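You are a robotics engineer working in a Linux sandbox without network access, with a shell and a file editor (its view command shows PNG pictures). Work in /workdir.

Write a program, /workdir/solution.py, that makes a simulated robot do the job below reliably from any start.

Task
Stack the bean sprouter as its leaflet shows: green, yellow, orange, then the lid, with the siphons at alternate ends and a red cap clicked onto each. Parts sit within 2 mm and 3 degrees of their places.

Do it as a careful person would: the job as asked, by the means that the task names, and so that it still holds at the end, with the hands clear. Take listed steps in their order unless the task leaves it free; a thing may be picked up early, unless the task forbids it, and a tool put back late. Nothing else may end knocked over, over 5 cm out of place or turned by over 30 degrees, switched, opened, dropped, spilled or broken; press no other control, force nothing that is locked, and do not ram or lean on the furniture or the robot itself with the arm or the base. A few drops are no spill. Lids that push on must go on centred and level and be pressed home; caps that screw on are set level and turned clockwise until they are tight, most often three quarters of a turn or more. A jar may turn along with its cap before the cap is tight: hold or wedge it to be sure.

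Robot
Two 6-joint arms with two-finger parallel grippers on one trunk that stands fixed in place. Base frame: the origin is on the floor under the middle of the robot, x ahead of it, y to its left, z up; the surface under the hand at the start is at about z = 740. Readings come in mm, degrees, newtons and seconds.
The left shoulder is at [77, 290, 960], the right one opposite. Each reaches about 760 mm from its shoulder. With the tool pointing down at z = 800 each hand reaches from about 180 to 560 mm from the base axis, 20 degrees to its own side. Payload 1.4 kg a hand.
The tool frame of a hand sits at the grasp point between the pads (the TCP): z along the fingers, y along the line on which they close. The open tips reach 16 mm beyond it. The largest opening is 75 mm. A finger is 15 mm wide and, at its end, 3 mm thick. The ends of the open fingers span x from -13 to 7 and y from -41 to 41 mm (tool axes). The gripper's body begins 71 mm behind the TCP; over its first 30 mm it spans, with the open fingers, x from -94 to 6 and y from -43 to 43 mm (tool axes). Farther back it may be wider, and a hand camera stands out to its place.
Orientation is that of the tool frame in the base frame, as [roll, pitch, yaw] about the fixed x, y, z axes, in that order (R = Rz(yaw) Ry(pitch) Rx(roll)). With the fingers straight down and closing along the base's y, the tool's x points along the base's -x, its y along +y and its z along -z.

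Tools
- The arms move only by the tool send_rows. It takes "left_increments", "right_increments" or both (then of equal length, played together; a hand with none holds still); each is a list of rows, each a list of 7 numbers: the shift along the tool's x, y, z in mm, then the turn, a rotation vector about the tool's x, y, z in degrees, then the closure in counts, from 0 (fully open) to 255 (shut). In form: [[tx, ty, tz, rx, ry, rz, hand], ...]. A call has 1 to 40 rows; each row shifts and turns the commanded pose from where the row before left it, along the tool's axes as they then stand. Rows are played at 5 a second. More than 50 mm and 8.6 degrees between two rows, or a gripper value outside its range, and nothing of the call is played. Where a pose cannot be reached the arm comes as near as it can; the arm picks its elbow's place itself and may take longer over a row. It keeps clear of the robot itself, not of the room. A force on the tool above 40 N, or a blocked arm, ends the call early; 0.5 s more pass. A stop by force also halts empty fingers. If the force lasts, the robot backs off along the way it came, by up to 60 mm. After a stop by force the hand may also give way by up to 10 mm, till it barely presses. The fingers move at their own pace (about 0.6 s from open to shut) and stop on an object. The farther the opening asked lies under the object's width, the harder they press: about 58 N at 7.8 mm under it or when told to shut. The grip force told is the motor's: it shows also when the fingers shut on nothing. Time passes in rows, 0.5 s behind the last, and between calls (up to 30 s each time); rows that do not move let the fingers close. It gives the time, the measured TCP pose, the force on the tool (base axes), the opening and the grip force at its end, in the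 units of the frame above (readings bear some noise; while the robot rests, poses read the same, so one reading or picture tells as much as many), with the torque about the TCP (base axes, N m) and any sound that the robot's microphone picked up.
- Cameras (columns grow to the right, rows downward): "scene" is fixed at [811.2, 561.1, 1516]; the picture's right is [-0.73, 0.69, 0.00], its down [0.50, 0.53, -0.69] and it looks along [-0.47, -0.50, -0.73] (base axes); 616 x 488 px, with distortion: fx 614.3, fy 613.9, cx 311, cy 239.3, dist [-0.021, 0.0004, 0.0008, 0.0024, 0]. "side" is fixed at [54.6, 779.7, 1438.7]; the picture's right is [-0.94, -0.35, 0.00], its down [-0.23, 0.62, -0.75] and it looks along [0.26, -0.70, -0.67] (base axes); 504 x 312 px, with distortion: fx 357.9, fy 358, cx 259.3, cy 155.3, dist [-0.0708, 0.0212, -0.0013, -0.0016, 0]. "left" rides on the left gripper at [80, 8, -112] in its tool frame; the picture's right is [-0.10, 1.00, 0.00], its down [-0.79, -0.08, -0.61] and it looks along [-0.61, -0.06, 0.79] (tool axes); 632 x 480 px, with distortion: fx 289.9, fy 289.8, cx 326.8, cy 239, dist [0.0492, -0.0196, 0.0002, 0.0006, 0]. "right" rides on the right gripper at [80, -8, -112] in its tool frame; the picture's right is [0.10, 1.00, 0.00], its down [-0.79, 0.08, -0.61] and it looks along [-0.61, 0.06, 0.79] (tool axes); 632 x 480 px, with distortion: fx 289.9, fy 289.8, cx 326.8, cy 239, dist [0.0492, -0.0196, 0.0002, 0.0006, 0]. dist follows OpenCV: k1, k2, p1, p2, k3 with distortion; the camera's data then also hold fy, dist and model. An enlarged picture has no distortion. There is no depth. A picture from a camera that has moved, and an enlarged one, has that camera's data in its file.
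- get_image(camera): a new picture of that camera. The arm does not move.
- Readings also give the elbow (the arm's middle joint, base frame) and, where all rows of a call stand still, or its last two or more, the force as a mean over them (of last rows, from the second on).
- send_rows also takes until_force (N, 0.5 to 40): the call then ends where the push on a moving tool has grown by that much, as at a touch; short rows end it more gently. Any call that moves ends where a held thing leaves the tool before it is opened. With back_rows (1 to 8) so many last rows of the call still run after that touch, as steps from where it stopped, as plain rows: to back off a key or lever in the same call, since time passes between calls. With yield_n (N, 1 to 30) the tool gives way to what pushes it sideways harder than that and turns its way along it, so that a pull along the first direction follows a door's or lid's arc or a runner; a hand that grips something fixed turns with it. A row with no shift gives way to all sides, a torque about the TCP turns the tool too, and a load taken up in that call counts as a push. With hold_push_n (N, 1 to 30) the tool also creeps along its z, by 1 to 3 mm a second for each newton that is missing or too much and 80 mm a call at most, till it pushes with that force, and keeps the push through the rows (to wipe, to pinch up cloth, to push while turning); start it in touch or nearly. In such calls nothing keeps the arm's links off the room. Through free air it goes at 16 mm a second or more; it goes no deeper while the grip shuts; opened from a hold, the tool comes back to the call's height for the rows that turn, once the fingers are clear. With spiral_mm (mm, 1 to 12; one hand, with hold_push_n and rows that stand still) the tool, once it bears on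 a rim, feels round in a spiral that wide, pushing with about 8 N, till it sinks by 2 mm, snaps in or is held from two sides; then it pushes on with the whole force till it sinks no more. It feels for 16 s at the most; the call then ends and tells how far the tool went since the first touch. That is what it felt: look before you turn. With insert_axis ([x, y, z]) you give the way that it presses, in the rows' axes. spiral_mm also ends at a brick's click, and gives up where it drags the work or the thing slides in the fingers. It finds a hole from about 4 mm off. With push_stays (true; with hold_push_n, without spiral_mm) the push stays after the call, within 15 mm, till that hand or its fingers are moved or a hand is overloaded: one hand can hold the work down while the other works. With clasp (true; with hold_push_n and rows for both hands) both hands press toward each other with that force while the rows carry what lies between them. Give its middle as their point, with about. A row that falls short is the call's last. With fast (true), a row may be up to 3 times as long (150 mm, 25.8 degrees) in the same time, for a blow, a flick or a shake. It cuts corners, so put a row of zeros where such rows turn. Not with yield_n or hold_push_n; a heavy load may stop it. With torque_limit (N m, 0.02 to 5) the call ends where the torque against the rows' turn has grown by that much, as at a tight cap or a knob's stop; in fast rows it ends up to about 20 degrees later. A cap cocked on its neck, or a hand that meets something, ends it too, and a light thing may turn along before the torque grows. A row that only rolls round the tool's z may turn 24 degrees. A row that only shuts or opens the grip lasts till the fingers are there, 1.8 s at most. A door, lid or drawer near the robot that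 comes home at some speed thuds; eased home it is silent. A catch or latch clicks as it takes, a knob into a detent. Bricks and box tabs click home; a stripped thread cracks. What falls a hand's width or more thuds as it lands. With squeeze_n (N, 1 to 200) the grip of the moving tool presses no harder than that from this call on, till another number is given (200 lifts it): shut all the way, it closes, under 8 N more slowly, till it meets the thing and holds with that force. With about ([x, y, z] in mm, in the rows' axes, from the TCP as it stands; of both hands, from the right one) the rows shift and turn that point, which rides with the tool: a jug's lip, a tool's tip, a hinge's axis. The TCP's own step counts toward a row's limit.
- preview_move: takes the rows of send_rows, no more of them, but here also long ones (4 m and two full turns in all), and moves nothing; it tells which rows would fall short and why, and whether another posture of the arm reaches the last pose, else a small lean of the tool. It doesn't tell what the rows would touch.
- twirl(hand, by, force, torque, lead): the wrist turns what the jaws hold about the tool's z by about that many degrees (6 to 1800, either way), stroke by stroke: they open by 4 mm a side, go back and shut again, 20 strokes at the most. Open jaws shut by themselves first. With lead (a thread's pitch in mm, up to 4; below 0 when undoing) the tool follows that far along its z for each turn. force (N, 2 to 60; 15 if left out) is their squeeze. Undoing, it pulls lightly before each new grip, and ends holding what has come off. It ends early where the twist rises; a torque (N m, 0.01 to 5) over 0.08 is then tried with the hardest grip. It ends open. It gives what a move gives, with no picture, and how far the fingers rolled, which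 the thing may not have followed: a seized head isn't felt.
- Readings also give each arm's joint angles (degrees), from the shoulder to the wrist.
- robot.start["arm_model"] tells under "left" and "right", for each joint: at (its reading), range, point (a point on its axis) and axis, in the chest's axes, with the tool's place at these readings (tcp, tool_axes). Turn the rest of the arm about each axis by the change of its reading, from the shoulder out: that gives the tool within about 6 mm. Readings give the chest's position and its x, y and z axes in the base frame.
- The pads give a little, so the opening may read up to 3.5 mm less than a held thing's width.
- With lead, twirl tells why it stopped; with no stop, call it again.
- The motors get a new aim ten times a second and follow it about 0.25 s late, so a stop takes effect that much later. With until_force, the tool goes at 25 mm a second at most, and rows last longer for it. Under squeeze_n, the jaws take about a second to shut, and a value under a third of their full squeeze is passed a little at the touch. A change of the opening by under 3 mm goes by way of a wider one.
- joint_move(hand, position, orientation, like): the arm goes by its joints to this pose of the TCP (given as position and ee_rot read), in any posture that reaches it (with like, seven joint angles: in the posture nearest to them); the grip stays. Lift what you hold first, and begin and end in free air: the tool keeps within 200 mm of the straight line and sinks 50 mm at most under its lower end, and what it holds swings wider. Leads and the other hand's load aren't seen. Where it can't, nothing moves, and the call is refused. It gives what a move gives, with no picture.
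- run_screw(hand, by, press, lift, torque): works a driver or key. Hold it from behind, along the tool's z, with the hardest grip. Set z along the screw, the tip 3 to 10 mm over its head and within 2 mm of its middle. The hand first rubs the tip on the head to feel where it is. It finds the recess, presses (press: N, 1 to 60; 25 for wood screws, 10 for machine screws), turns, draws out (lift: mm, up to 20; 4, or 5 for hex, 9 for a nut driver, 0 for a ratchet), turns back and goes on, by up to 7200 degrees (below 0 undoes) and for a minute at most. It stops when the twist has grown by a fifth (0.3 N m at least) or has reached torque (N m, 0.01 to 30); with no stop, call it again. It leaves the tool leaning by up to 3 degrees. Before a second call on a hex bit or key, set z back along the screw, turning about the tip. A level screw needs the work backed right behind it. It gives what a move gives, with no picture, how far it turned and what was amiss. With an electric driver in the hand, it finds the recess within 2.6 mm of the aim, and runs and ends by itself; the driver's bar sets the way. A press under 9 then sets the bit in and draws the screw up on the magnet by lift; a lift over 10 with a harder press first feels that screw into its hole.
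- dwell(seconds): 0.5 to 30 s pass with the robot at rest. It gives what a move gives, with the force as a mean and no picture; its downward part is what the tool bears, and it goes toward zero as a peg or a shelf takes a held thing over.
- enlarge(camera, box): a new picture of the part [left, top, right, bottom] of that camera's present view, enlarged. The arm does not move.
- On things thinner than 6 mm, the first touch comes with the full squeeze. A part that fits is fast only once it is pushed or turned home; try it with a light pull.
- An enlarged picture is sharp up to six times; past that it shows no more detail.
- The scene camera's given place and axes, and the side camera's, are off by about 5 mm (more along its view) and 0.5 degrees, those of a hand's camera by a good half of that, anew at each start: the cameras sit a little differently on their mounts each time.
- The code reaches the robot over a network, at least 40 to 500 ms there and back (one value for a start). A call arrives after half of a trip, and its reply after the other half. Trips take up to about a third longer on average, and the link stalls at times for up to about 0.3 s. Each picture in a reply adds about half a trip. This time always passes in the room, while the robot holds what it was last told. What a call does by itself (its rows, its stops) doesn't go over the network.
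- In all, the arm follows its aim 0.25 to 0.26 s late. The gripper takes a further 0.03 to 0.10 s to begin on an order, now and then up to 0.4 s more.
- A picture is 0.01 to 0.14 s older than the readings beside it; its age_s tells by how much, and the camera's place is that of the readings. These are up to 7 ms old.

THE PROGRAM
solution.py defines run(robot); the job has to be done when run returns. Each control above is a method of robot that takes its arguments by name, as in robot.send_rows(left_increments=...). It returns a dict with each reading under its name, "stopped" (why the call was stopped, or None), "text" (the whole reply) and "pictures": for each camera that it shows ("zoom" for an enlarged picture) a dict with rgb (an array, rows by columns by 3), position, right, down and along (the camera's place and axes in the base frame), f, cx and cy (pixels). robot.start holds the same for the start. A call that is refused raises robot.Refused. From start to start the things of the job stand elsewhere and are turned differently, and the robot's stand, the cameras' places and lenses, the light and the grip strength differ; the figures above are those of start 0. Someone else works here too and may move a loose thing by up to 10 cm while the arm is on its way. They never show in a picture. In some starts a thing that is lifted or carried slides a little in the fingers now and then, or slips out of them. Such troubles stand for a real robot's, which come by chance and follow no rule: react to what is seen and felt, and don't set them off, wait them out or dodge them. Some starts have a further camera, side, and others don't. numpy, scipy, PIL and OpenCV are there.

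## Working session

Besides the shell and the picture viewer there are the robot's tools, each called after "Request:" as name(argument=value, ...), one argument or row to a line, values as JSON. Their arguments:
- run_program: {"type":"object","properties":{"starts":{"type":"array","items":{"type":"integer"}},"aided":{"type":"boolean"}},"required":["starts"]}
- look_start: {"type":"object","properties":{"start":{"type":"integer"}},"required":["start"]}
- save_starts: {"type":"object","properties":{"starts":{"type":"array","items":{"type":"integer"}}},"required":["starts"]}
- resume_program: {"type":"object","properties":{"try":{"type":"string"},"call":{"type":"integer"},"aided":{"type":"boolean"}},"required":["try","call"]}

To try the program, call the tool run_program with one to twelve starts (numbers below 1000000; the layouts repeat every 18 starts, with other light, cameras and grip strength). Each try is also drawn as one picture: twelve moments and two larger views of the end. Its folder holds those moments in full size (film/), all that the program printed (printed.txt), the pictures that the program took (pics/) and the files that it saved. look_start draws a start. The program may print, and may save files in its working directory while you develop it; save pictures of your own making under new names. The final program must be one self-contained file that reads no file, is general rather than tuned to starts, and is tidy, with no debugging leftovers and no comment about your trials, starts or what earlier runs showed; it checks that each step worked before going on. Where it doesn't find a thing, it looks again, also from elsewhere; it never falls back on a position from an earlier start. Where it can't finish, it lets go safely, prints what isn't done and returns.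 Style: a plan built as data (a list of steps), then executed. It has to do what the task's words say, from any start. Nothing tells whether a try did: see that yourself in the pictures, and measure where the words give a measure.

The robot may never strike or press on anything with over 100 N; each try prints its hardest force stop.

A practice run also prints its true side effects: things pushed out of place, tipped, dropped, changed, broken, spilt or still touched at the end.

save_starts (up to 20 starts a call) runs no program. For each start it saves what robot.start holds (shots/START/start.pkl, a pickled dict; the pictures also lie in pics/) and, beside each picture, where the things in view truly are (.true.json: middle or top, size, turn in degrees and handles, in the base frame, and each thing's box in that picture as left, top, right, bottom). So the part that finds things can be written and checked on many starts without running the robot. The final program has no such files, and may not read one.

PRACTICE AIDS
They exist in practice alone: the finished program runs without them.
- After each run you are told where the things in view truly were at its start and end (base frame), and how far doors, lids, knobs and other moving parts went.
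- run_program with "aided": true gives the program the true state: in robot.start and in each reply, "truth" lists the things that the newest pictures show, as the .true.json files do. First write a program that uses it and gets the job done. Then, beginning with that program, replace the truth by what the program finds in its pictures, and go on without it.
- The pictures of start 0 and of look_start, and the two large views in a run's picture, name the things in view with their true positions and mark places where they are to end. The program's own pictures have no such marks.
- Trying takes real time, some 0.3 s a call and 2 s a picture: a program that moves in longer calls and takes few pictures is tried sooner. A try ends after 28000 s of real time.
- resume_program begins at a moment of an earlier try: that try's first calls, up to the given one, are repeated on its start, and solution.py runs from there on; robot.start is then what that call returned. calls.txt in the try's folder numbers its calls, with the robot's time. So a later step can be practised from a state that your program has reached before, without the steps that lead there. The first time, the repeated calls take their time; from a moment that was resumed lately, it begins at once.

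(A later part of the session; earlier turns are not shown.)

Request:
run_program(
  starts=[47,50,57,58,59,60,61,62,63,64,65,66],
  aided=true,
)

```text
start 47: the program ran to its end; ended at 600 s after 519 calls; force stops 0; side effects: none; picture: runs/034_start47/film.png
truly, at the start (base frame, mm): sprouter drip dish middle [549.0, 212.0, 763.0], turned 63.0 degrees; green seed tray middle [419.0, 474.0, 762.0], turned 15.0 degrees; yellow seed tray middle [614.0, -81.0, 762.0], turned -161.0 degrees; orange seed tray middle [661.0, 430.0, 762.0], turned -179.0 degrees; sprouter lid middle [423.0, -85.0, 756.0], turned -118.0 degrees; siphon cap middle [395.0, 243.0, 750.0], turned 94.0 degrees; siphon cap middle [469.0, 70.0, 750.0], turned -60.0 degrees; siphon cap middle [430.0, 164.0, 750.0], turned -159.0 degrees; cone disc middle [414.0, -275.0, 771.0], turned -90.0 degrees; cone disc middle [504.0, -275.0, 771.0], turned -90.0 degrees; cone disc middle [414.0, -370.0, 771.0], turned -90.0 degrees; cone disc middle [504.0, -370.0, 771.0], turned -90.0 degrees
truly, at the end (base frame, mm): sprouter drip dish middle [549.0, 212.0, 763.0], turned 63.0 degrees; green seed tray middle [549.0, 211.0, 800.0], turned 63.0 degrees; yellow seed tray middle [549.0, 210.0, 836.0], turned -117.0 degrees; orange seed tray middle [549.0, 211.0, 872.0], turned 63.0 degrees; sprouter lid middle [548.0, 211.0, 902.0], turned -117.0 degrees; siphon cap middle [568.0, 248.0, 873.0], turned 51.0 degrees; siphon cap middle [567.0, 249.0, 801.0], turned -156.0 degrees; sprouter leaflet middle [826.0, 117.0, 873.0], turned -92.0 degrees; cone disc middle [414.0, -275.0, 771.0], turned -90.0 degrees; cone disc middle [504.0, -275.0, 771.0], turned -90.0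 degrees
The sprouter is stacked.

start 50: the program ran to its end; ended at 432 s after 435 calls; force stops 0; side effects: none; picture: runs/034_start50/film.png
truly, at the start (base frame, mm): sprouter drip dish middle [443.0, 119.0, 763.0], turned -87.0 degrees; green seed tray middle [303.0, 317.0, 762.0], turned -90.0 degrees; yellow seed tray middle [528.0, -79.0, 762.0], turned -116.0 degrees; orange seed tray middle [491.0, 330.0, 762.0], turned -86.0 degrees; sprouter lid middle [356.0, -91.0, 756.0], turned -85.0 degrees; siphon cap middle [311.0, 134.0, 750.0], turned -7.0 degrees; siphon cap middle [292.0, 57.0, 750.0], turned -94.0 degrees; siphon cap middle [256.0, -20.0, 750.0], turned -49.0 degrees; cone disc middle [314.0, -325.0, 771.0], turned -90.0 degrees; cone disc middle [404.0, -325.0, 771.0], turned -90.0 degrees; red sealing ring middle [504.0, -320.0, 761.0], turned -90.0 degrees; cone disc middle [314.0, -420.0, 771.0], turned -90.0 degrees; cone disc middle [404.0, -420.0, 771.0], turned -90.0 degrees; drying board middle [414.0, -420.0, 760.0], turned -90.0 degrees; drum hood middle [504.0, -420.0, 777.0], turned -90.0 degrees
truly, at the end (base frame, mm): sprouter drip dish middle [443.0, 119.0, 763.0], turned -87.0 degrees; green seed tray middle [444.0, 120.0, 800.0], turned 93.0 degrees; yellow seed tray middle [444.0, 119.0, 836.0], turned -87.0 degrees; orange seed tray middle [444.0, 119.0, 872.0], turned 92.0 degrees; sprouter lid middle [444.0, 119.0, 902.0], turned -88.0 degrees; siphon cap middle [442.0, 162.0, 801.0], turned 25.0 degrees; siphon cap middle [446.0, 78.0, 837.0], turned 30.0 degrees; siphon cap middle [442.0, 161.0, 873.0], turned -60.0 degrees; cone disc middle [314.0, -325.0, 771.0], turned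 -90.0 degrees; cone disc middle [404.0, -325.0, 771.0], turned -90.0 degrees; sprouter leaflet middle [751.0, 188.0, 873.0], turned -83.0 degrees
yellow onto green: yellow not seen where expected
The sprouter is stacked.

start 57: the program ran to its end; ended at 559 s after 470 calls; force stops 0; side effects: none; picture: runs/034_start57/film.png
truly, at the start (base frame, mm): sprouter drip dish middle [431.0, 76.0, 763.0], turned 92.0 degrees; green seed tray middle [273.0, 393.0, 762.0], turned 43.0 degrees; yellow seed tray middle [443.0, -117.0, 762.0], turned 73.0 degrees; orange seed tray middle [520.0, 419.0, 762.0], turned -157.0 degrees; sprouter lid middle [296.0, -115.0, 756.0], turned -89.0 degrees; siphon cap middle [272.0, 204.0, 750.0], turned 0.0 degrees; siphon cap middle [241.0, 164.0, 750.0], turned -29.0 degrees; siphon cap middle [304.0, 18.0, 750.0], turned 106.0 degrees; cone disc middle [354.0, -325.0, 771.0], turned -90.0 degrees; cone disc middle [264.0, -325.0, 771.0], turned -90.0 degrees; red sealing ring middle [454.0, -320.0, 761.0], turned -90.0 degrees; sprouter leaflet middle [671.0, 80.0, 873.0], turned -85.0 degrees; cone disc middle [354.0, -420.0, 771.0], turned -90.0 degrees; cone disc middle [264.0, -420.0, 771.0], turned -90.0 degrees; drying board middle [364.0, -420.0, 760.0], turned -90.0 degrees; drum hood middle [454.0, -420.0, 777.0], turned -90.0 degrees
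truly, at the end (base frame, mm): sprouter drip dish middle [431.0, 76.0, 763.0], turned 92.0 degrees; green seed tray middle [431.0, 76.0, 800.0], turned -88.0 degrees; yellow seed tray middle [432.0, 76.0, 836.0], turned 92.0 degrees; orange seed tray middle [433.0, 77.0, 872.0], turned -88.0 degrees; sprouter lid middle [432.0, 77.0, 902.0], turned -88.0 degrees; siphon cap middle [434.0, 35.0, 873.0], turned 62.0 degrees; siphon cap middle [431.0, 118.0, 837.0], turned -87.0 degrees; siphon cap middle [433.0, 34.0, 801.0], turned -87.0 degrees; sprouter leaflet middle [671.0, 80.0, 873.0], turned -85.0 degrees; cone disc middle [354.0, -325.0, 771.0], turned -90.0 degrees; red sealing ring middle [454.0, -320.0, 761.0], turned -90.0 degrees; cone disc middle [264.0, -325.0, 771.0], turned -90.0 degrees; drum hood middle [454.0, -420.0, 777.0], turned -90.0 degrees; cone disc middle [354.0, -420.0, 771.0], turned -90.0 degrees
The sprouter is stacked.

start 58: the program ran to its end; ended at 468 s after 483 calls; force stops 0; side effects: none; picture: runs/034_start58/film.png
truly, at the start (base frame, mm): sprouter drip dish middle [474.0, 78.0, 763.0], turned 57.0 degrees; green seed tray middle [337.0, 329.0, 762.0], turned -48.0 degrees; yellow seed tray middle [492.0, -116.0, 762.0], turned -93.0 degrees; orange seed tray middle [522.0, 328.0, 762.0], turned 93.0 degrees; sprouter lid middle [333.0, -172.0, 756.0], turned -109.0 degrees; siphon cap middle [263.0, 93.0, 750.0], turned 89.0 degrees; siphon cap middle [306.0, 41.0, 750.0], turned 48.0 degrees; siphon cap middle [310.0, 167.0, 750.0], turned 114.0 degrees; cone disc middle [314.0, -375.0, 771.0], turned -90.0 degrees; cone disc middle [404.0, -375.0, 771.0], turned -90.0 degrees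; red sealing ring middle [504.0, -370.0, 761.0], turned -90.0 degrees; cone disc middle [314.0, -470.0, 771.0], turned -90.0 degrees; cone disc middle [404.0, -470.0, 771.0], turned -90.0 degrees; drying board middle [414.0, -470.0, 760.0], turned -90.0 degrees; drum hood middle [504.0, -470.0, 777.0], turned -90.0 degrees
truly, at the end (base frame, mm): sprouter drip dish middle [474.0, 78.0, 763.0], turned 57.0 degrees; green seed tray middle [474.0, 78.0, 800.0], turned 58.0 degrees; yellow seed tray middle [474.0, 78.0, 836.0], turned -122.0 degrees; orange seed tray middle [474.0, 78.0, 872.0], turned 57.0 degrees; sprouter lid middle [474.0, 78.0, 902.0], turned -123.0 degrees; siphon cap middle [497.0, 113.0, 873.0], turned -4.0 degrees; siphon cap middle [496.0, 114.0, 801.0], turned 60.0 degrees; siphon cap middle [452.0, 43.0, 837.0], turned 173.0 degrees; sprouter leaflet middle [718.0, 130.0, 873.0], turned -96.0 degrees; cone disc middle [404.0, -375.0, 771.0], turned -90.0 degrees; cone disc middle [314.0, -375.0, 771.0], turned -90.0 degrees; red sealing ring middle [504.0, -370.0, 761.0], turned -90.0 degrees
green onto dish: green not seen where expected
orange onto yellow: orange has left the fingers
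lid onto orange: lid has left the fingers
The sprouter is stacked.

start 59: the program ran to its end; ended at 583 s after 478 calls; force stops 0; side effects: none; picture: runs/034_start59/film.png
truly, at the start (base frame, mm): sprouter drip dish middle [455.0, 160.0, 763.0], turned 113.0 degrees; green seed tray middle [262.0, 373.0, 762.0], turned -100.0 degrees; yellow seed tray middle [488.0, -62.0, 762.0], turned 106.0 degrees; orange seed tray middle [471.0, 413.0, 762.0], turned -140.0 degrees; sprouter lid middle [282.0, -13.0, 756.0], turned 70.0 degrees; siphon cap middle [348.0, 219.0, 750.0], turned 166.0 degrees; siphon cap middle [246.0, 223.0, 750.0], turned -88.0 degrees; siphon cap middle [282.0, 111.0, 750.0], turned 22.0 degrees; cone disc middle [264.0, -275.0, 771.0], turned -90.0 degrees; cone disc middle [354.0, -275.0, 771.0], turned -90.0 degrees; red sealing ring middle [454.0, -270.0, 761.0], turned -90.0 degrees; cone disc middle [264.0, -370.0, 771.0], turned -90.0 degrees; cone disc middle [354.0, -370.0, 771.0], turned -90.0 degrees; sprouter leaflet middle [683.0, 240.0, 873.0], turned -91.0 degrees; drying board middle [364.0, -370.0, 760.0], turned -90.0 degrees; drum hood middle [454.0, -370.0, 777.0], turned -90.0 degrees
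truly, at the end (base frame, mm): sprouter drip dish middle [455.0, 160.0, 763.0], turned 113.0 degrees; green seed tray middle [455.0, 159.0, 800.0], turned -67.0 degrees; yellow seed tray middle [455.0, 160.0, 836.0], turned 113.0 degrees; orange seed tray middle [455.0, 160.0, 872.0], turned -67.0 degrees; sprouter lid middle [455.0, 160.0, 902.0], turned 113.0 degrees; siphon cap middle [471.0, 121.0, 801.0], turned 146.0 degrees; siphon cap middle [438.0, 199.0, 837.0], turned 101.0 degrees; siphon cap middle [471.0, 121.0, 873.0], turned -134.0 degrees; sprouter leaflet middle [683.0, 240.0, 873.0], turned -91.0 degrees; cone disc middle [354.0, -275.0, 771.0], turned -90.0 degrees; cone disc middle [264.0, -275.0, 771.0], turned -90.0 degrees; red sealing ring middle [454.0, -270.0, 761.0], turned -90.0 degrees
yellow onto green: yellow not seen where expected
The sprouter is stacked.

start 60: the program ran to its end; ended at 907 s after 608 calls; force stops 0; side effects: none; picture: runs/034_start60/film.png
truly, at the start (base frame, mm): sprouter drip dish middle [533.0, 99.0, 763.0], turned -159.0 degrees; green seed tray middle [382.0, 299.0, 762.0], turned 79.0 degrees; yellow seed tray middle [572.0, -232.0, 762.0], turned 26.0 degrees; orange seed tray middle [608.0, 293.0, 762.0], turned -17.0 degrees; sprouter lid middle [383.0, -233.0, 756.0], turned 82.0 degrees; siphon cap middle [416.0, 16.0, 750.0], turned -111.0 degrees; siphon cap middle [459.0, -65.0, 750.0], turned 95.0 degrees; siphon cap middle [506.0, -59.0, 750.0], turned -46.0 degrees; cone disc middle [364.0, -425.0, 771.0], turned -90.0 degrees; cone disc middle [454.0, -425.0, 771.0], turned -90.0 degrees; cone disc middle [364.0, -520.0, 771.0], turned -90.0 degrees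; red sealing ring middle [554.0, -420.0, 761.0], turned -90.0 degrees; cone disc middle [454.0, -520.0, 771.0], turned -90.0 degrees; drying board middle [464.0, -520.0, 760.0], turned -90.0 degrees; drum hood middle [554.0, -520.0, 777.0], turned -90.0 degrees; cone disc middle [364.0, -615.0, 771.0], turned -90.0 degrees
truly, at the end (base frame, mm): sprouter drip dish middle [533.0, 99.0, 763.0], turned -159.0 degrees; green seed tray middle [534.0, 99.0, 800.0], turned -159.0 degrees; yellow seed tray middle [534.0, 99.0, 836.0], turned 21.0 degrees; orange seed tray middle [535.0, 99.0, 872.0], turned -159.0 degrees; sprouter lid middle [535.0, 99.0, 902.0], turned 21.0 degrees; siphon cap middle [573.0, 114.0, 837.0], turned -25.0 degrees; sprouter leaflet middle [775.0, -13.0, 873.0], turned -89.0 degrees; cone disc middle [454.0, -425.0, 771.0], turned -90.0 degrees; red sealing ring middle [554.0, -420.0, 761.0], turned -90.0 degrees; cone disc middle [364.0, -425.0, 771.0], turned -90.0 degrees
lid onto orange: lid not seen where expected
The sprouter is stacked.

start 61: the program ran to its end; ended at 440 s after 539 calls; force stops 0; side effects: none; picture: runs/034_start61/film.png
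truly, at the start (base frame, mm): sprouter drip dish middle [504.0, -66.0, 763.0], turned -14.0 degrees; green seed tray middle [375.0, 230.0, 762.0], turned -95.0 degrees; yellow seed tray middle [580.0, -237.0, 762.0], turned -9.0 degrees; orange seed tray middle [535.0, 211.0, 762.0], turned -88.0 degrees; sprouter lid middle [353.0, -317.0, 756.0], turned 91.0 degrees; siphon cap middle [336.0, 70.0, 750.0], turned -157.0 degrees; siphon cap middle [340.0, 24.0, 750.0], turned -123.0 degrees; siphon cap middle [358.0, -150.0, 750.0], turned 54.0 degrees; cone disc middle [364.0, -475.0, 771.0], turned -90.0 degrees; cone disc middle [454.0, -475.0, 771.0], turned -90.0 degrees; cone disc middle [364.0, -570.0, 771.0], turned -90.0 degrees; red sealing ring middle [554.0, -470.0, 761.0], turned -90.0 degrees; cone disc middle [454.0, -570.0, 771.0], turned -90.0 degrees; drying board middle [464.0, -570.0, 760.0], turned -90.0 degrees; drum hood middle [554.0, -570.0, 777.0], turned -90.0 degrees; cone disc middle [364.0, -665.0, 771.0], turned -90.0 degrees
truly, at the end (base frame, mm): sprouter drip dish middle [504.0, -66.0, 763.0], turned -14.0 degrees; green seed tray middle [505.0, -66.0, 800.0], turned 165.0 degrees; yellow seed tray middle [504.0, -66.0, 836.0], turned -15.0 degrees; orange seed tray middle [505.0, -66.0, 872.0], turned 165.0 degrees; sprouter lid middle [504.0, -66.0, 902.0], turned 165.0 degrees; siphon cap middle [464.0, -55.0, 873.0], turned 116.0 degrees; siphon cap middle [545.0, -76.0, 837.0], turned -101.0 degrees; siphon cap middle [464.0, -55.0, 801.0], turned -95.0 degrees; sprouter leaflet middle [777.0, 44.0, 873.0], turned -89.0 degrees; cone disc middle [454.0, -475.0, 771.0], turned -90.0 degrees; cone disc middle [364.0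, -475.0, 771.0], turned -90.0 degrees; red sealing ring middle [554.0, -470.0, 761.0], turned -90.0 degrees
The sprouter is stacked.

start 62: the program ran to its end; ended at 574 s after 544 calls; force stops 0; side effects: none; picture: runs/034_start62/film.png
truly, at the start (base frame, mm): sprouter drip dish middle [449.0, 173.0, 763.0], turned -104.0 degrees; green seed tray middle [214.0, 423.0, 762.0], turned 79.0 degrees; yellow seed tray middle [435.0, -130.0, 762.0], turned -147.0 degrees; orange seed tray middle [414.0, 382.0, 762.0], turned 32.0 degrees; sprouter lid middle [230.0, -25.0, 756.0], turned 100.0 degrees; siphon cap middle [238.0, 224.0, 750.0], turned -39.0 degrees; siphon cap middle [233.0, 124.0, 750.0], turned 172.0 degrees; siphon cap middle [227.0, 179.0, 750.0], turned -49.0 degrees; sprouter leaflet middle [648.0, 178.0, 873.0], turned -89.0 degrees; cone disc middle [304.0, -325.0, 771.0], turned -90.0 degrees; cone disc middle [214.0, -325.0, 771.0], turned -90.0 degrees; red sealing ring middle [404.0, -320.0, 761.0], turned -90.0 degrees; cone disc middle [304.0, -420.0, 771.0], turned -90.0 degrees; cone disc middle [214.0, -420.0, 771.0], turned -90.0 degrees; drying board middle [314.0, -420.0, 760.0], turned -90.0 degrees; drum hood middle [404.0, -420.0, 777.0], turned -90.0 degrees
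truly, at the end (base frame, mm): sprouter drip dish middle [449.0, 173.0, 763.0], turned -104.0 degrees; green seed tray middle [449.0, 174.0, 800.0], turned 76.0 degrees; yellow seed tray middle [449.0, 173.0, 836.0], turned -104.0 degrees; orange seed tray middle [448.0, 174.0, 872.0], turned 76.0 degrees; sprouter lid middle [448.0, 173.0, 902.0], turned -104.0 degrees; siphon cap middle [458.0, 214.0, 873.0], turned -82.0 degrees; siphon cap middle [439.0, 132.0, 837.0], turned -36.0 degrees; siphon cap middle [459.0, 215.0, 801.0], turned -32.0 degrees; sprouter leaflet middle [648.0, 178.0, 873.0], turned -89.0 degrees
The sprouter is stacked.

start 63: the program ran to its end; ended at 647 s after 471 calls; force stops 0; side effects: none; picture: runs/034_start63/film.png
truly, at the start (base frame, mm): sprouter drip dish middle [410.0, 157.0, 763.0], turned -43.0 degrees; green seed tray middle [325.0, 363.0, 762.0], turned 102.0 degrees; yellow seed tray middle [448.0, -45.0, 762.0], turned -95.0 degrees; orange seed tray middle [495.0, 403.0, 762.0], turned 89.0 degrees; sprouter lid middle [300.0, -81.0, 756.0], turned 96.0 degrees; siphon cap middle [209.0, 350.0, 750.0], turned 172.0 degrees; siphon cap middle [281.0, 218.0, 750.0], turned 142.0 degrees; siphon cap middle [240.0, 151.0, 750.0], turned 91.0 degrees; cone disc middle [264.0, -275.0, 771.0], turned -90.0 degrees; cone disc middle [354.0, -275.0, 771.0], turned -90.0 degrees; red sealing ring middle [454.0, -270.0, 761.0], turned -90.0 degrees; cone disc middle [264.0, -370.0, 771.0], turned -90.0 degrees; cone disc middle [354.0, -370.0, 771.0], turned -90.0 degrees; drying board middle [364.0, -370.0, 760.0], turned -90.0 degrees; sprouter leaflet middle [687.0, 169.0, 873.0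], turned -91.0 degrees; drum hood middle [454.0, -370.0, 777.0], turned -90.0 degrees
truly, at the end (base frame, mm): sprouter drip dish middle [410.0, 157.0, 763.0], turned -44.0 degrees; green seed tray middle [410.0, 157.0, 800.0], turned 137.0 degrees; yellow seed tray middle [410.0, 158.0, 836.0], turned -43.0 degrees; orange seed tray middle [409.0, 158.0, 872.0], turned 136.0 degrees; sprouter lid middle [409.0, 157.0, 902.0], turned 137.0 degrees; siphon cap middle [379.0, 187.0, 873.0], turned -8.0 degrees; siphon cap middle [379.0, 186.0, 801.0], turned 69.0 degrees; siphon cap middle [441.0, 129.0, 837.0], turned -103.0 degrees; sprouter leaflet middle [687.0, 169.0, 873.0], turned -91.0 degrees; cone disc middle [354.0, -275.0, 771.0], turned -90.0 degrees; red sealing ring middle [454.0, -270.0, 761.0], turned -90.0 degrees; cone disc middle [264.0, -275.0, 771.0], turned -90.0 degrees; drum hood middle [454.0, -370.0, 777.0], turned -90.0 degrees
The sprouter is stacked.

start 64: the program ran to its end; ended at 539 s after 461 calls; force stops 0; side effects: none; picture: runs/034_start64/film.png
truly, at the start (base frame, mm): sprouter drip dish middle [427.0, 63.0, 763.0], turned 180.0 degrees; green seed tray middle [334.0, 263.0, 762.0], turned 79.0 degrees; yellow seed tray middle [525.0, -178.0, 762.0], turned -71.0 degrees; orange seed tray middle [529.0, 297.0, 762.0], turned -156.0 degrees; sprouter lid middle [327.0, -147.0, 756.0], turned -66.0 degrees; siphon cap middle [452.0, 156.0, 750.0], turned -48.0 degrees; siphon cap middle [313.0, 33.0, 750.0], turned -14.0 degrees; siphon cap middle [256.0, -1.0, 750.0], turned 45.0 degrees; cone disc middle [314.0, -375.0, 771.0], turned -90.0 degrees; cone disc middle [404.0,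 -375.0, 771.0], turned -90.0 degrees; red sealing ring middle [504.0, -370.0, 761.0], turned -90.0 degrees; cone disc middle [314.0, -470.0, 771.0], turned -90.0 degrees; cone disc middle [404.0, -470.0, 771.0], turned -90.0 degrees; drying board middle [414.0, -470.0, 760.0], turned -90.0 degrees; drum hood middle [504.0, -470.0, 777.0], turned -90.0 degrees
truly, at the end (base frame, mm): sprouter drip dish middle [427.0, 63.0, 763.0], turned 180.0 degrees; green seed tray middle [427.0, 63.0, 800.0], turned 180.0 degrees; yellow seed tray middle [428.0, 63.0, 836.0], turned 0.0 degrees; orange seed tray middle [428.0, 63.0, 872.0], turned 180.0 degrees; sprouter lid middle [428.0, 63.0, 902.0], turned 0.0 degrees; siphon cap middle [470.0, 63.0, 837.0], turned -28.0 degrees; siphon cap middle [386.0, 63.0, 873.0], turned -164.0 degrees; sprouter leaflet middle [761.0, 73.0, 873.0], turned -83.0 degrees; cone disc middle [314.0, -375.0, 771.0], turned -90.0 degrees; cone disc middle [404.0, -375.0, 771.0], turned -90.0 degrees
The sprouter is stacked.

start 65: the program ran to its end; ended at 718 s after 578 calls; force stops 0; side effects: none; picture: runs/034_start65/film.png
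truly, at the start (base frame, mm): sprouter drip dish middle [549.0, 211.0, 763.0], turned 63.0 degrees; green seed tray middle [419.0, 474.0, 762.0], turned 15.0 degrees; yellow seed tray middle [614.0, -81.0, 762.0], turned -161.0 degrees; orange seed tray middle [661.0, 430.0, 762.0], turned -179.0 degrees; sprouter lid middle [423.0, -85.0, 756.0], turned -118.0 degrees; siphon cap middle [395.0, 242.0, 750.0], turned 94.0 degrees; siphon cap middle [469.0, 69.0, 750.0], turned -60.0 degrees; siphon cap middle [430.0, 164.0, 750.0], turned -159.0 degrees; cone disc middle [414.0, -275.0, 771.0], turned -90.0 degrees; cone disc middle [504.0, -275.0, 771.0], turned -90.0 degrees; cone disc middle [414.0, -370.0, 771.0], turned -90.0 degrees; cone disc middle [504.0, -370.0, 771.0], turned -90.0 degrees; red sealing ring middle [604.0, -270.0, 761.0], turned -90.0 degrees
truly, at the end (base frame, mm): sprouter drip dish middle [549.0, 211.0, 763.0], turned 63.0 degrees; green seed tray middle [549.0, 212.0, 800.0], turned 64.0 degrees; yellow seed tray middle [549.0, 211.0, 836.0], turned -116.0 degrees; orange seed tray middle [549.0, 211.0, 872.0], turned 63.0 degrees; sprouter lid middle [548.0, 212.0, 902.0], turned -117.0 degrees; siphon cap middle [567.0, 249.0, 873.0], turned 76.0 degrees; sprouter leaflet middle [826.0, 116.0, 873.0], turned -92.0 degrees; cone disc middle [504.0, -275.0, 771.0], turned -90.0 degrees; cone disc middle [414.0, -275.0, 771.0], turned -90.0 degrees; red sealing ring middle [604.0, -270.0, 761.0], turned -90.0 degrees
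cap onto orange: cap 3 not seen where expected
The sprouter is stacked.

start 66: the program ran to its end; ended at 538 s after 521 calls; force stops 0; side effects: none; picture: runs/034_start66/film.png
truly, at the start (base frame, mm): sprouter drip dish middle [515.0, 235.0, 763.0], turned -93.0 degrees; green seed tray middle [323.0, 369.0, 762.0], turned 48.0 degrees; yellow seed tray middle [535.0, -12.0, 762.0], turned 83.0 degrees; orange seed tray middle [515.0, 413.0, 762.0], turned 98.0 degrees; sprouter lid middle [350.0, -135.0, 756.0], turned 117.0 degrees; siphon cap middle [417.0, 247.0, 750.0], turned -96.0 degrees; siphon cap middle [529.0, 128.0, 750.0], turned -67.0 degrees; siphon cap middle [286.0, 122.0, 750.0], turned 157.0 degrees; cone disc middle [314.0, -325.0, 771.0], turned -90.0 degrees; cone disc middle [404.0, -325.0, 771.0], turned -90.0 degrees; cone disc middle [314.0, -420.0, 771.0], turned -90.0 degrees; red sealing ring middle [504.0, -320.0, 761.0], turned -90.0 degrees; cone disc middle [404.0, -420.0, 771.0], turned -90.0 degrees; drying board middle [414.0, -420.0, 760.0], turned -90.0 degrees
truly, at the end (base frame, mm): sprouter drip dish middle [515.0, 235.0, 763.0], turned -93.0 degrees; green seed tray middle [515.0, 235.0, 800.0], turned -93.0 degrees; yellow seed tray middle [514.0, 235.0, 836.0], turned 87.0 degrees; orange seed tray middle [514.0, 235.0, 872.0], turned -93.0 degrees; sprouter lid middle [514.0, 236.0, 902.0], turned 87.0 degrees; siphon cap middle [517.0, 277.0, 837.0], turned -69.0 degrees; siphon cap middle [512.0, 193.0, 801.0], turned 94.0 degrees; siphon cap middle [512.0, 193.0, 873.0], turned -146.0 degrees; sprouter leaflet middle [748.0, 178.0, 873.0], turned -83.0 degrees
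yellow onto green: yellow not seen where expected
The sprouter is stacked.
```

```bash
cd /workdir; ls; ls dev; wc -l dev/src/*.py; ls runs | tail -15
```

```text
dev
lay.py
mont.py
pics
runs
shots
solution.py
start0
S.py
S_old.py
__pycache__
base.py
build.py
cal2.py
cal3.py
cal4.py
col.py
e2
e3
ed.py
ev.py
ev2.py
ev2show.py
exp.py
fmax
free.py
hb.py
intr.py
kin.py
lg
mv.py
near.py
ov.py
pl.py
push.py
rc.py
refit.py
rel.py
res.py
sf.py
sip.py
sl.py
sm
src
src_ctx7
t1.py
t2.py
t3.py
t4.py
t5.py
t6.py
t7.py
t8.py
t9.py
tc.py
tight.py
tt
util.py
v1.py
x_topple.py
    74 dev/src/00_head.py
    96 dev/src/10_geometry.py
   355 dev/src/20_vision.py
   175 dev/src/30_arm.py
   234 dev/src/40_belief.py
   314 dev/src/50_eyes.py
   194 dev/src/60_motion.py
   162 dev/src/70_planner.py
   391 dev/src/80_job.py
   127 dev/src/90_dev.py
  2122 total
033_start54
033_start55
033_start56
034_start47
034_start50
034_start57
034_start58
034_start59
034_start60
034_start61
034_start62
034_start63
034_start64
034_start65
034_start66
```

```bash
cd /workdir/dev; cat src/80_job.py
```

```text
# ------------------------------------------------------------------ the job

class Job:
    def __init__(self, robot):
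        self.world = World(robot.start)
        self.eyes = Eyes(robot, self.world)
        self.mover = Mover(robot, self.world)
        self.planner = Planner(self.world)
        self.troubles = (Trouble, robot.Refused)
        self.plumb = {"dish": pose()}
        self.picked_at = None
        self.fruitless = 0

    def search(self, found, near):
        """Looks from where the hands are, and then from elsewhere, until found() holds."""
        grid = [np.array([x, y, TABLE]) for x in (270, 430, 590) for y in (-300, -120, 60, 240, 420)]
        for point in [None] + sorted([near] + grid, key=lambda point: norm(point - near)):
            hands = HANDS
            if point is not None:
                hands = (min(HANDS, key=lambda hand: norm(point - self.world.arms[hand].base)),)
                try:
                    self.mover.watch(hands[0], point)
                except Trouble:
                    continue
            for camera in self.eyes.fixed + hands:
                self.eyes.scan(camera)
            for camera, name in itertools.product(hands + self.eyes.fixed, self.world.carried.difference(CAPS)):
                if name not in self.world.known:
                    self.eyes.find_fallen(camera, name)
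            log("missing", set(PARTS) - self.world.known)  # DEV
            if found():
                return

    def require(self, names):
        """Searches for those of the parts that are missing; at least one has to be known."""
        world = self.world
        missing = [name for name in names if name not in world.known]
        if missing:
            self.search(lambda: world.known.issuperset(names), world.frame(missing[0])[:3, 3])
        if world.known.isdisjoint(names):
            self.fruitless += 1
            raise Trouble(f"can't find {names[0]}")

    def survey(self):
        world = self.world
        for hand in HANDS:
            self.eyes.find_fingers(hand)
        for trusted in (PARTS, TRAYS):
            if world.known != set(PARTS):
                world.known &= set(trusted)
                self.search(lambda: world.known == set(PARTS) and world.leaflet is not None, np.array([450, 60, TABLE]))
        if world.known != set(PARTS):
            raise Trouble("can't find " + ", ".join(sorted(set(PARTS) - world.known)))
        self.planner.note_ground()
        self.eyes.surveyed = True

    def refresh(self):
        """Checks that the parts are where they were, and looks round for those that aren't."""
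        world = self.world
        scans = [self.eyes.scan(camera) for camera in HANDS + ("scene",)]
        doubted = [name for name in world.in_view() if {scan[name] for scan in scans} - {None} == {False}]
        world.known -= {name for name in doubted if not self.eyes.look(self.eyes.lenses, [name])[name]}
        if world.known != set(PARTS):
            self.search(lambda: True, np.zeros(3))

    def expect(self, cameras, names, hidden=()):
        """Looks at parts; what isn't seen has to be searched for, but a cap between the fingers is felt."""
        first = self.eyes.look(cameras, names)
        lost = [name for name in names if not (first[name] or name in CAPS and name in self.world.parent)]
        second = self.eyes.look([camera for camera in self.eyes.lenses if camera not in cameras], lost)
        if lost:
            self.eyes.scan(cameras[0])
        for name in lost:
            if not second[name] and (name not in hidden or False in (first[name], second[name])):
                self.world.known -= {name} - set(self.world.parent)
                raise Trouble(f"{name} not seen where expected")

    def goal(self, move):
        if move.base is None:
            return move.seat
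        return (self.world.frame(move.base) if move.name in CAPS else self.footing(move.base)) @ move.seat

    def footing(self, base):
        """What the next tier is lined up with: it makes up for most of what the stack has strayed from the dish."""
        plumb = self.plumb[base]
        return self.world.frame(base) @ between(pose(), plumb, 0.7 / max(norm(plumb[:2, 3]), 1) ** 0.5)

    def make_room(self, hand, stops, point):
        """The idle hand goes where it sees a point and is out of the way of a hand that visits the stops."""
        arm, hovers = self.world.arms[hand], [shift(z=60) @ T for T in stops]
        way = [T for A, B in zip([self.world.frame(hand)] + hovers, hovers) for T in arm.arc(A, B)]
        self.mover.watch(other(hand), point, way + stops)

    def pick(self, move):
        world, mover, name, hand = self.world, self.mover, move.name, move.hand
        arm, planned = world.arms[hand], world.frame(name)
        arm.opening, arm.width = move.width + move.spare, move.width
        mover.travel(hand, raised(planned @ move.grasp, HOVER))
        for height in (HOVER - 10, 0):
            self.expect([hand], [name], hidden=[name])
            if norm(to_vector(inv(planned) @ world.frame(name))) > 14:
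                raise Trouble(f"{name} has moved")
            target = raised(world.frame(name) @ move.grasp, height)
            mover.line(hand, target, 5)
            if world.frame(hand)[2, 3] - target[2, 3] > 10:
                raise Trouble(f"the fingers met something on their way to {name}")
            mover.settle(hand, target, 1.5)
        self.expect([hand], [name], hidden=[name])
        miss = to_vector(inv(world.frame(hand)) @ world.frame(name) @ move.grasp)
        log("grasp miss", miss)  # DEV
        if norm(miss) > 7:
            raise Trouble(f"{name} has moved")
        mover.settle(hand, world.frame(name) @ move.grasp, 1.8)
        mover.grip(hand, 0)
        world.loosen(name, 1.5, 0.4, 1, 1.5)
        if not 0.4 < arm.gap / arm.width < 1.6:
            raise Trouble(f"the fingers have not closed on {name}")
        self.eyes.look([hand], [name])
        world.attach(name, hand)
        self.picked_at = world.frame(hand)

    def lift(self, hand):
        """Raises a load, first drawing it out from under what overhangs it."""
        world, name, start = self.world, self.world.load(hand), self.world.frame(hand)

        def way(offset):
            low, out = shift(z=7) @ start, shift(*offset, 7) @ start
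            top = shift(*offset, HOVER + 15) @ start
            return straight(start, low, 4) + [low] + straight(low, out, 8) + [out] + straight(out, top, 10)

        def merit(offset):
            room = clearance(self.mover.swept(hand, way(offset)), world.blocks([name])).min()
            return min(room, 7) - norm(offset) / 15

        offsets = itertools.product((0, 15, 30, 45, -15), (0, -15, 15))
        self.mover.follow(hand, way(max(offsets, key=merit)))
        world.loosen(name, 0.4, 0.4 if name in CAPS else 2, 1.5, 0.5)
        self.expect([hand], [name])

    def put_down(self, hand, tool):
        """Sets the load on the table, with the tool about at the given pose."""
        world, name = self.world, self.world.load(hand)
        self.make_room(hand, [tool], tool[:3, 3])
        self.mover.travel(hand, shift(z=HOVER) @ tool)
        self.eyes.scan(hand)
        self.mover.settle(hand, shift(z=HOVER - 10) @ tool, 1.5)
        for _ in range(2):
            self.mover.lower(hand, max(lowest(kind_of(name), world.frame(name)) - TABLE, 0) + 1.5)
        self.release(hand)
        world.known.discard(name)

    def miss(self, move):
        """The held part's pose in its goal's frame; a cap's turn doesn't count."""
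        T = inv(self.goal(move)) @ self.world.frame(move.name)
        return T @ turn(z=-yaw_of(T)) if move.name in CAPS else T

    def aim(self, move, offset):
        """The tool pose that has the held part so far from its goal."""
        goal = self.goal(move)
        return goal @ shift(*offset) @ inv(goal @ self.miss(move)) @ self.world.frame(move.hand)

    def place(self, move):
        """Lines the held part up over its base by sight and lowers it, again if it doesn't go home."""
        world, name, hand = self.world, move.name, move.hand
        self.expect([other(hand)], [move.base])
        tool = self.goal(move) @ (move.grasp if name in CAPS else inv(world.belief.mean[name]))
        fumble(self, move)  # DEV
        self.mover.travel(hand, shift(z=HOVER + 8 * (name in CAPS)) @ tool)
        middle = (self.goal(move) + world.frame(move.base))[:3, 3] / 2 + (0, 0, 25)
        self.make_room(hand, [tool], middle)
        self.expect(self.eyes.all_cameras(hand), [move.base, name])
        drift = np.zeros(2)
        for count in range(PROBES):
            radius = np.clip(0.25 * (count - 2), 0, 1.6) * (name in CAPS)
            aside = radius * np.array([math.cos(2.4 * count), math.sin(2.4 * count)]) - drift
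            aside = sabotage(move, count, aside)  # DEV
            self.mover.rise(hand)
            start = self.line_up(move, aside)
            if norm(start - aside) > 1.5 or not self.enter(move):
                continue
            end = self.miss(move)[:2, 3]
            if self.click(move) if name in CAPS else self.centred(name, move.base, 1.0, 0.55 + 0.15 * count):
                return self.release(hand)
            drift = np.clip(0.5 * (drift + end - start), -0.6, 0.6)
        raise Trouble(f"{name} doesn't go into its place")

    def line_up(self, move, aside):
        """Holds the part just above where it enters its base; returns how far beside its goal it is."""
        for count in range(5):
            self.mover.approach(move.hand, self.aim(move, (*aside, ENTRY[kind_of(move.name)] + 3.5)), 0.6)
            self.world.loosen(move.name, 0.15, 0.15, 0.3, 0.1)
            self.expect(self.eyes.all_cameras(move.hand), [move.base, move.name], hidden=[move.base])
            miss = to_vector(self.miss(move))
            log("miss", miss, _truths(self, move))  # DEV
            if norm(miss[:2] - aside) < 0.7 + 0.1 * count and abs(miss[5]) < 0.7:
                break
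        return miss[:2]

    def enter(self, move):
        """Lowers the part by a short stroke that stops just short of its seat; tells whether it went in."""
        world, name, hand = self.world, move.name, move.hand
        entry, unstrained = ENTRY[kind_of(name)], copy.deepcopy(world.belief)

        def loosen():
            world.loosen(name, 0.5, 0.7, 1, 0.5)
            world.loosen(move.base, 0.4, 0, 0, 0.3)

        for _ in range(2):
            self.mover.lower(hand, self.miss(move)[2, 3] - (entry - 6.2))
            if name not in CAPS or self.miss(move)[2, 3] > entry - 4.5:
                loosen()
                self.eyes.look(self.eyes.all_cameras(hand), [move.base, name])
            miss = self.miss(move)
            log("enter", to_vector(miss), _truths(self, move))  # DEV
            if entry - miss[2, 3] > (3 if name in CAPS else 4.3):
                return True
            if entry - miss[2, 3] < 1 or norm(miss[:2, 3]) > 2.2:
                break
        # What gave way under the touch springs back.
        world.belief = unstrained
        loosen()
        return False

    def click(self, move):
        """Presses a cap that is on its siphon, harder if it doesn't click; tells whether it can be let go."""
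        world = self.world
        for beyond in (4, 2, 2):
            self.mover.lower(move.hand, max(self.miss(move)[2, 3], 0) + beyond)
            if not world.clicked:
                world.loosen(move.name, 0.7, 1, 1.5, 0.7)
                self.eyes.look(self.eyes.all_cameras(move.hand), [move.base, move.name])
                log("unclicked", to_vector(self.miss(move)))  # DEV
            if world.clicked or self.miss(move)[2, 3] > 10:
                return world.clicked
        return True

    def release(self, hand):
        world, name = self.world, self.world.load(hand)
        world.attach(name, None)
        world.loosen(name, 1.5, 1.5, 1.5, 1.5)
        self.mover.grip(hand, world.arms[hand].width + LOOSE)
        self.mover.rise(hand, HOVER + 8)

    def offset(self, name, base):
        """How far a part is from its place on a base: across, up, and in degrees."""
        miss = to_vector(self.world.seating(name, base)[1])
        return np.array([norm(miss[:2]), abs(miss[2]), 0 if name in CAPS else norm(miss[3:])])

    def sits(self, name, base):
        """Whether a part is on its base: a cap by its click, or else as the pictures show it."""
        world = self.world
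        if name in CAPS and world.clicked:
            return True
        if name not in world.known or self.offset(name, base).max() > 8:
            return False
        world.loosen(base, 0.5, 0, 0, 0.3)
        seen = self.eyes.look(HANDS + self.eyes.fixed, [name, base])[name]
        log_sits(self, name, base)  # DEV
        return seen and (self.offset(name, base) < ((1.5, 1, 2) if name in CAPS else (4, 2.5, 2))).all()

    def centred(self, name, base, allowed, tolerance):
        """Whether a tier is in line with the one below and with the dish, or else within a tolerance of its footing."""
        below = self.world.frame(base)
        *strays, miss = (norm((inv(T) @ self.world.frame(name))[:2, 3])
                         for T in (below, below @ self.plumb[base], self.footing(base)))
        return max(strays) < allowed or miss < tolerance

    def measure_stack(self, name, base):
        """Looks at the whole stack, to learn where the dish is under each tier."""
        world = self.world
        world.rest(name, base, 0.1)
        world.loosen(name, 0.5, 0, 0, 0.3)
        tiers = world.restack(name)
        self.eyes.look(self.eyes.fixed + HANDS, tiers)
        log_sits(self, name, base)  # DEV
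        log_stack(self, name, base)  # DEV
        for tier in tiers:
            dish = inv(world.frame(tier)) @ world.frame("dish")
            self.plumb[tier] = level(*dish[:2, 3], 0, wrap(yaw_of(dish), 180))

    def recover(self):
        """Draws the hands back from what they are close to, and sets down what they hold."""
        world = self.world
        for hand in HANDS:
            name = world.load(hand)
            if name in CAPS and world.clicked:
                self.release(hand)
                continue
            balls = self.mover.swept(hand, [world.frame(hand)])[0]
            if clearance(balls, world.blocks([name], solid=True)) < 8 or balls[:, 2].min() < TABLE + 40:
                if not name:
                    self.mover.grip(hand, max(world.arms[hand].opening, world.arms[hand].width + LOOSE))
                self.mover.retreat(hand)
            if name:
                self.put_down(hand, self.picked_at)

    def attempt(self, step, names):
        """Brings one of the parts to its place, or to where it can be grasped for that."""
        self.refresh()
        self.require([step.base])
        self.require(names)
        options = [self.planner.first_seat()] if step.base == "dish" else seats(step.part, step.base)
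        move = self.planner.plan([name for name in names if name in self.world.known], step.base, options)
        self.planner.failed[move.hand].append(self.world.frame(move.name) @ move.grasp)
        self.execute(move)
        self.planner.failed[move.hand].pop()

    def execute(self, move):
        log_move(self, move)  # DEV
        goal = self.goal(move)
        self.make_room(move.hand, [self.world.frame(move.name) @ move.grasp, goal @ move.grasp], goal[:3, 3])
        self.pick(move)
        if move.name in CAPS and move.base and self.offset(move.name, move.base)[0] < 5:
            self.click(move)
            return self.release(move.hand)
        self.lift(move.hand)
        if move.base is None:
            self.put_down(move.hand, move.seat @ move.grasp)
        else:
            self.place(move)

    def perform(self, step):
        """Does a step; after a cap, its tray is checked once more."""
        self.assemble(step)
        if step.part == "cap":
            self.assemble(Step(step.base, self.world.reopen(step.base)))

    def assemble(self, step):
        world = self.world
        world.clicked, tolerance = False, 0.8
        names = [name for name in PARTS if kind_of(name) == step.part and name not in world.base_of]
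        for _ in range(ATTEMPTS):
            try:
                self.recover()
                name = min(names, key=lambda name: self.offset(name, step.base).max())
                if self.sits(name, step.base):
                    world.join(name, step.base)
                    if name in CAPS:
                        return
                    self.measure_stack(name, step.base)
                    if self.centred(name, step.base, 1.4, tolerance):
                        return
                    world.reopen(name)
                    tolerance += 0.25
                self.attempt(step, names)
            except self.troubles as trouble:
                print(f"{step.part} onto {step.base}: {trouble}")
                if self.fruitless == 2:
                    break
        raise Trouble("too many attempts")

    def withdraw(self):
        """Lets go of what is held and takes both hands clear of everything."""
        top = [name for name in self.world.base_of if name not in CAPS][-1:]
        for count in range(3):
            try:
                for hand in filter(self.world.load, HANDS) if count else ():
                    self.abandon(hand)
                self.recover()
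                for hand, name in itertools.product(HANDS, top):
                    self.mover.watch(hand, self.world.frame(name)[:3, 3])
                return
            except self.troubles as trouble:
                print(f"withdrawing: {trouble}")

    def abandon(self, hand):
        """Lowers a load that can't be taken back until it rests on something, and lets go."""
        now, name = self.world.frame(hand), self.world.load(hand)
        down = shift(z=TABLE - lowest(kind_of(name), self.world.frame(name))) @ now
        self.mover.play(hand, self.mover.readings(hand, straight(now, down, 5)), until_force=8)
        self.release(hand)


def run(robot):
    robot = spy(robot)  # DEV
    job, remaining = Job(robot), list(PLAN)
    DEVS["job"] = job  # DEV
    try:
        job.survey()
        while remaining:
            job.perform(remaining[0])
            remaining.pop(0)
            DEVS["last"] = DEVS["n"]  # DEV
    except job.troubles as trouble:
        print(f"Giving up: {trouble}")
    job.withdraw()
    for step in remaining:
        print(f"Not done: {step.part} onto {step.base}")
    if not remaining:
        print("The sprouter is stacked.")
```

```bash
cd /workdir/dev; for s in 47 50 57 58 59 60 61 62 63 64 65 66; do echo "== $s"; ./lg 34_$s | grep "stack " | tail -2 | cut -c1-260; done
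```

```text
== 47
458 stack green [0 -0.3] t[0 -1] e[0 0.7] yellow [0.1 -0.7] t[0 -2] e[0.1 1.3] orange [0.5 -0.6] t[0 -1] e[0.5 0.4]
517 stack green [0 -0.1] t[0 -1] e[0 0.9] yellow [0.1 -0.8] t[0 -2] e[0.1 1.2] orange [0.3 -0.4] t[0 -1] e[0.3 0.6] lid [0.2 -0.4] t[-1 -1] e[1.2 0.6]
== 50
381 stack green [0.2 0.6] t[1 1] e[-0.8 -0.4] yellow [0 0.4] t[1 0] e[-1 0.4] orange [0.3 0.7] t[1 1] e[-0.7 -0.3]
433 stack green [0.1 0.6] t[1 1] e[-0.9 -0.4] yellow [-0.1 0.4] t[1 0] e[-1.1 0.4] orange [0.2 0.4] t[1 0] e[-0.8 0.4] lid [0.1 0.1] t[1 0] e[-0.9 0.1]
== 57
381 stack green [0.2 0] t[0 0] e[0.2 0] yellow [0.9 -0.1] t[1 0] e[-0.1 -0.1] orange [0.8 0.4] t[1 1] e[-0.2 -0.6]
466 stack green [0.1 0.1] t[0 0] e[0.1 0.1] yellow [0.8 0.1] t[1 0] e[-0.2 0.1] orange [1.2 0.4] t[2 1] e[-0.8 -0.6] lid [0.6 0.7] t[1 1] e[-0.4 -0.3]
== 58
403 stack green [0.3 0.4] t[0 0] e[0.3 0.4] yellow [0.6 -0.1] t[0 0] e[0.6 -0.1] orange [0.8 -0.5] t[0 0] e[0.8 -0.5]
481 stack green [0.4 0.4] t[0 0] e[0.4 0.4] yellow [1 -0.4] t[0 0] e[1 -0.4] orange [1 -0.4] t[0 0] e[1 -0.4] lid [0.3 -0.3] t[0 0] e[0.3 -0.3]
== 59
412 stack green [0.1 -0.1] t[0 -1] e[0.1 0.9] yellow [0.6 0] t[0 0] e[0.6 0] orange [0.3 0] t[0 0] e[0.3 0]
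474 stack green [0 0] t[0 -1] e[0 1] yellow [0.5 0] t[0 0] e[0.5 0] orange [0.1 0.2] t[0 0] e[0.1 0.2] lid [0.4 0] t[0 0] e[0.4 0]
== 60
513 stack green [0.1 -0.4] t[1 0] e[-0.9 -0.4] yellow [0.4 -0.8] t[1 0] e[-0.6 -0.8] orange [0.5 -0.1] t[2 0] e[-1.5 -0.1]
606 stack green [0.3 -0.4] t[1 0] e[-0.7 -0.4] yellow [0.5 -0.9] t[1 0] e[-0.5 -0.9] orange [0.9 -0.4] t[2 0] e[-1.1 -0.4] lid [1.2 0.5] t[2 0] e[-0.8 0.5]
== 61
478 stack green [0.3 0.1] t[1 0] e[-0.7 0.1] yellow [0 -0.2] t[0 0] e[0 -0.2] orange [0.7 -0.8] t[1 0] e[-0.3 -0.8]
537 stack green [0.2 0.7] t[1 0] e[-0.8 0.7] yellow [0.1 -0.1] t[0 0] e[0.1 -0.1] orange [-0.1 -0.2] t[1 0] e[-1.1 -0.2] lid [0.1 -0.8] t[0 0] e[0.1 -0.8]
== 62
471 stack green [-0.4 0.5] t[0 1] e[-0.4 -0.5] yellow [-0.2 0.2] t[0 0] e[-0.2 0.2] orange [-0.6 0.9] t[-1 1] e[0.4 -0.1]
540 stack green [-0.5 0.5] t[0 1] e[-0.5 -0.5] yellow [-0.4 0] t[0 0] e[-0.4 0] orange [-0.9 0.5] t[-1 1] e[0.1 -0.5] lid [-1.1 0.1] t[-1 0] e[-0.1 0.1]
== 63
385 stack green [-0.3 0] t[0 0] e[-0.3 0] yellow [0.1 0.3] t[0 1] e[0.1 -0.7] orange [-0.2 0.8] t[0 1] e[-0.2 -0.2]
467 stack green [-0.3 0.2] t[0 0] e[-0.3 0.2] yellow [0 0.5] t[0 1] e[0 -0.5] orange [-0.6 0.9] t[-1 1] e[0.4 -0.1] lid [-0.6 0.4] t[-1 0] e[0.4 0.4]
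== 64
379 stack green [-0.1 -0.2] t[0 0] e[-0.1 -0.2] yellow [0.5 -0.1] t[1 0] e[-0.5 -0.1] orange [1.2 0] t[1 0] e[0.2 0]
457 stack green [-0.1 -0.2] t[0 0] e[-0.1 -0.2] yellow [0.4 0] t[1 0] e[-0.6 0] orange [0.7 -0.5] t[1 0] e[-0.3 -0.5] lid [0.5 -0.1] t[1 0] e[-0.5 -0.1]
== 65
499 stack green [0.2 -0.2] t[0 1] e[0.2 -1.2] yellow [0 0] t[0 0] e[0 0] orange [0.5 -0.1] t[0 0] e[0.5 -0.1]
574 stack green [0.1 0.3] t[0 1] e[0.1 -0.7] yellow [0.3 0.2] t[0 0] e[0.3 0.2] orange [0.5 0.2] t[0 0] e[0.5 0.2] lid [0.2 1.2] t[-1 1] e[1.2 0.2]
== 66
436 stack green [0.1 -0.4] t[0 0] e[0.1 -0.4] yellow [-0.2 -0.4] t[-1 0] e[0.8 -0.4] orange [-0.8 -0.6] t[-1 0] e[0.2 -0.6]
517 stack green [0 -0.2] t[0 0] e[0 -0.2] yellow [-0.6 -0.3] t[-1 0] e[0.4 -0.3] orange [-0.6 0.2] t[-1 0] e[0.4 0.2] lid [-0.4 0.7] t[-1 1] e[0.6 -0.3]
```

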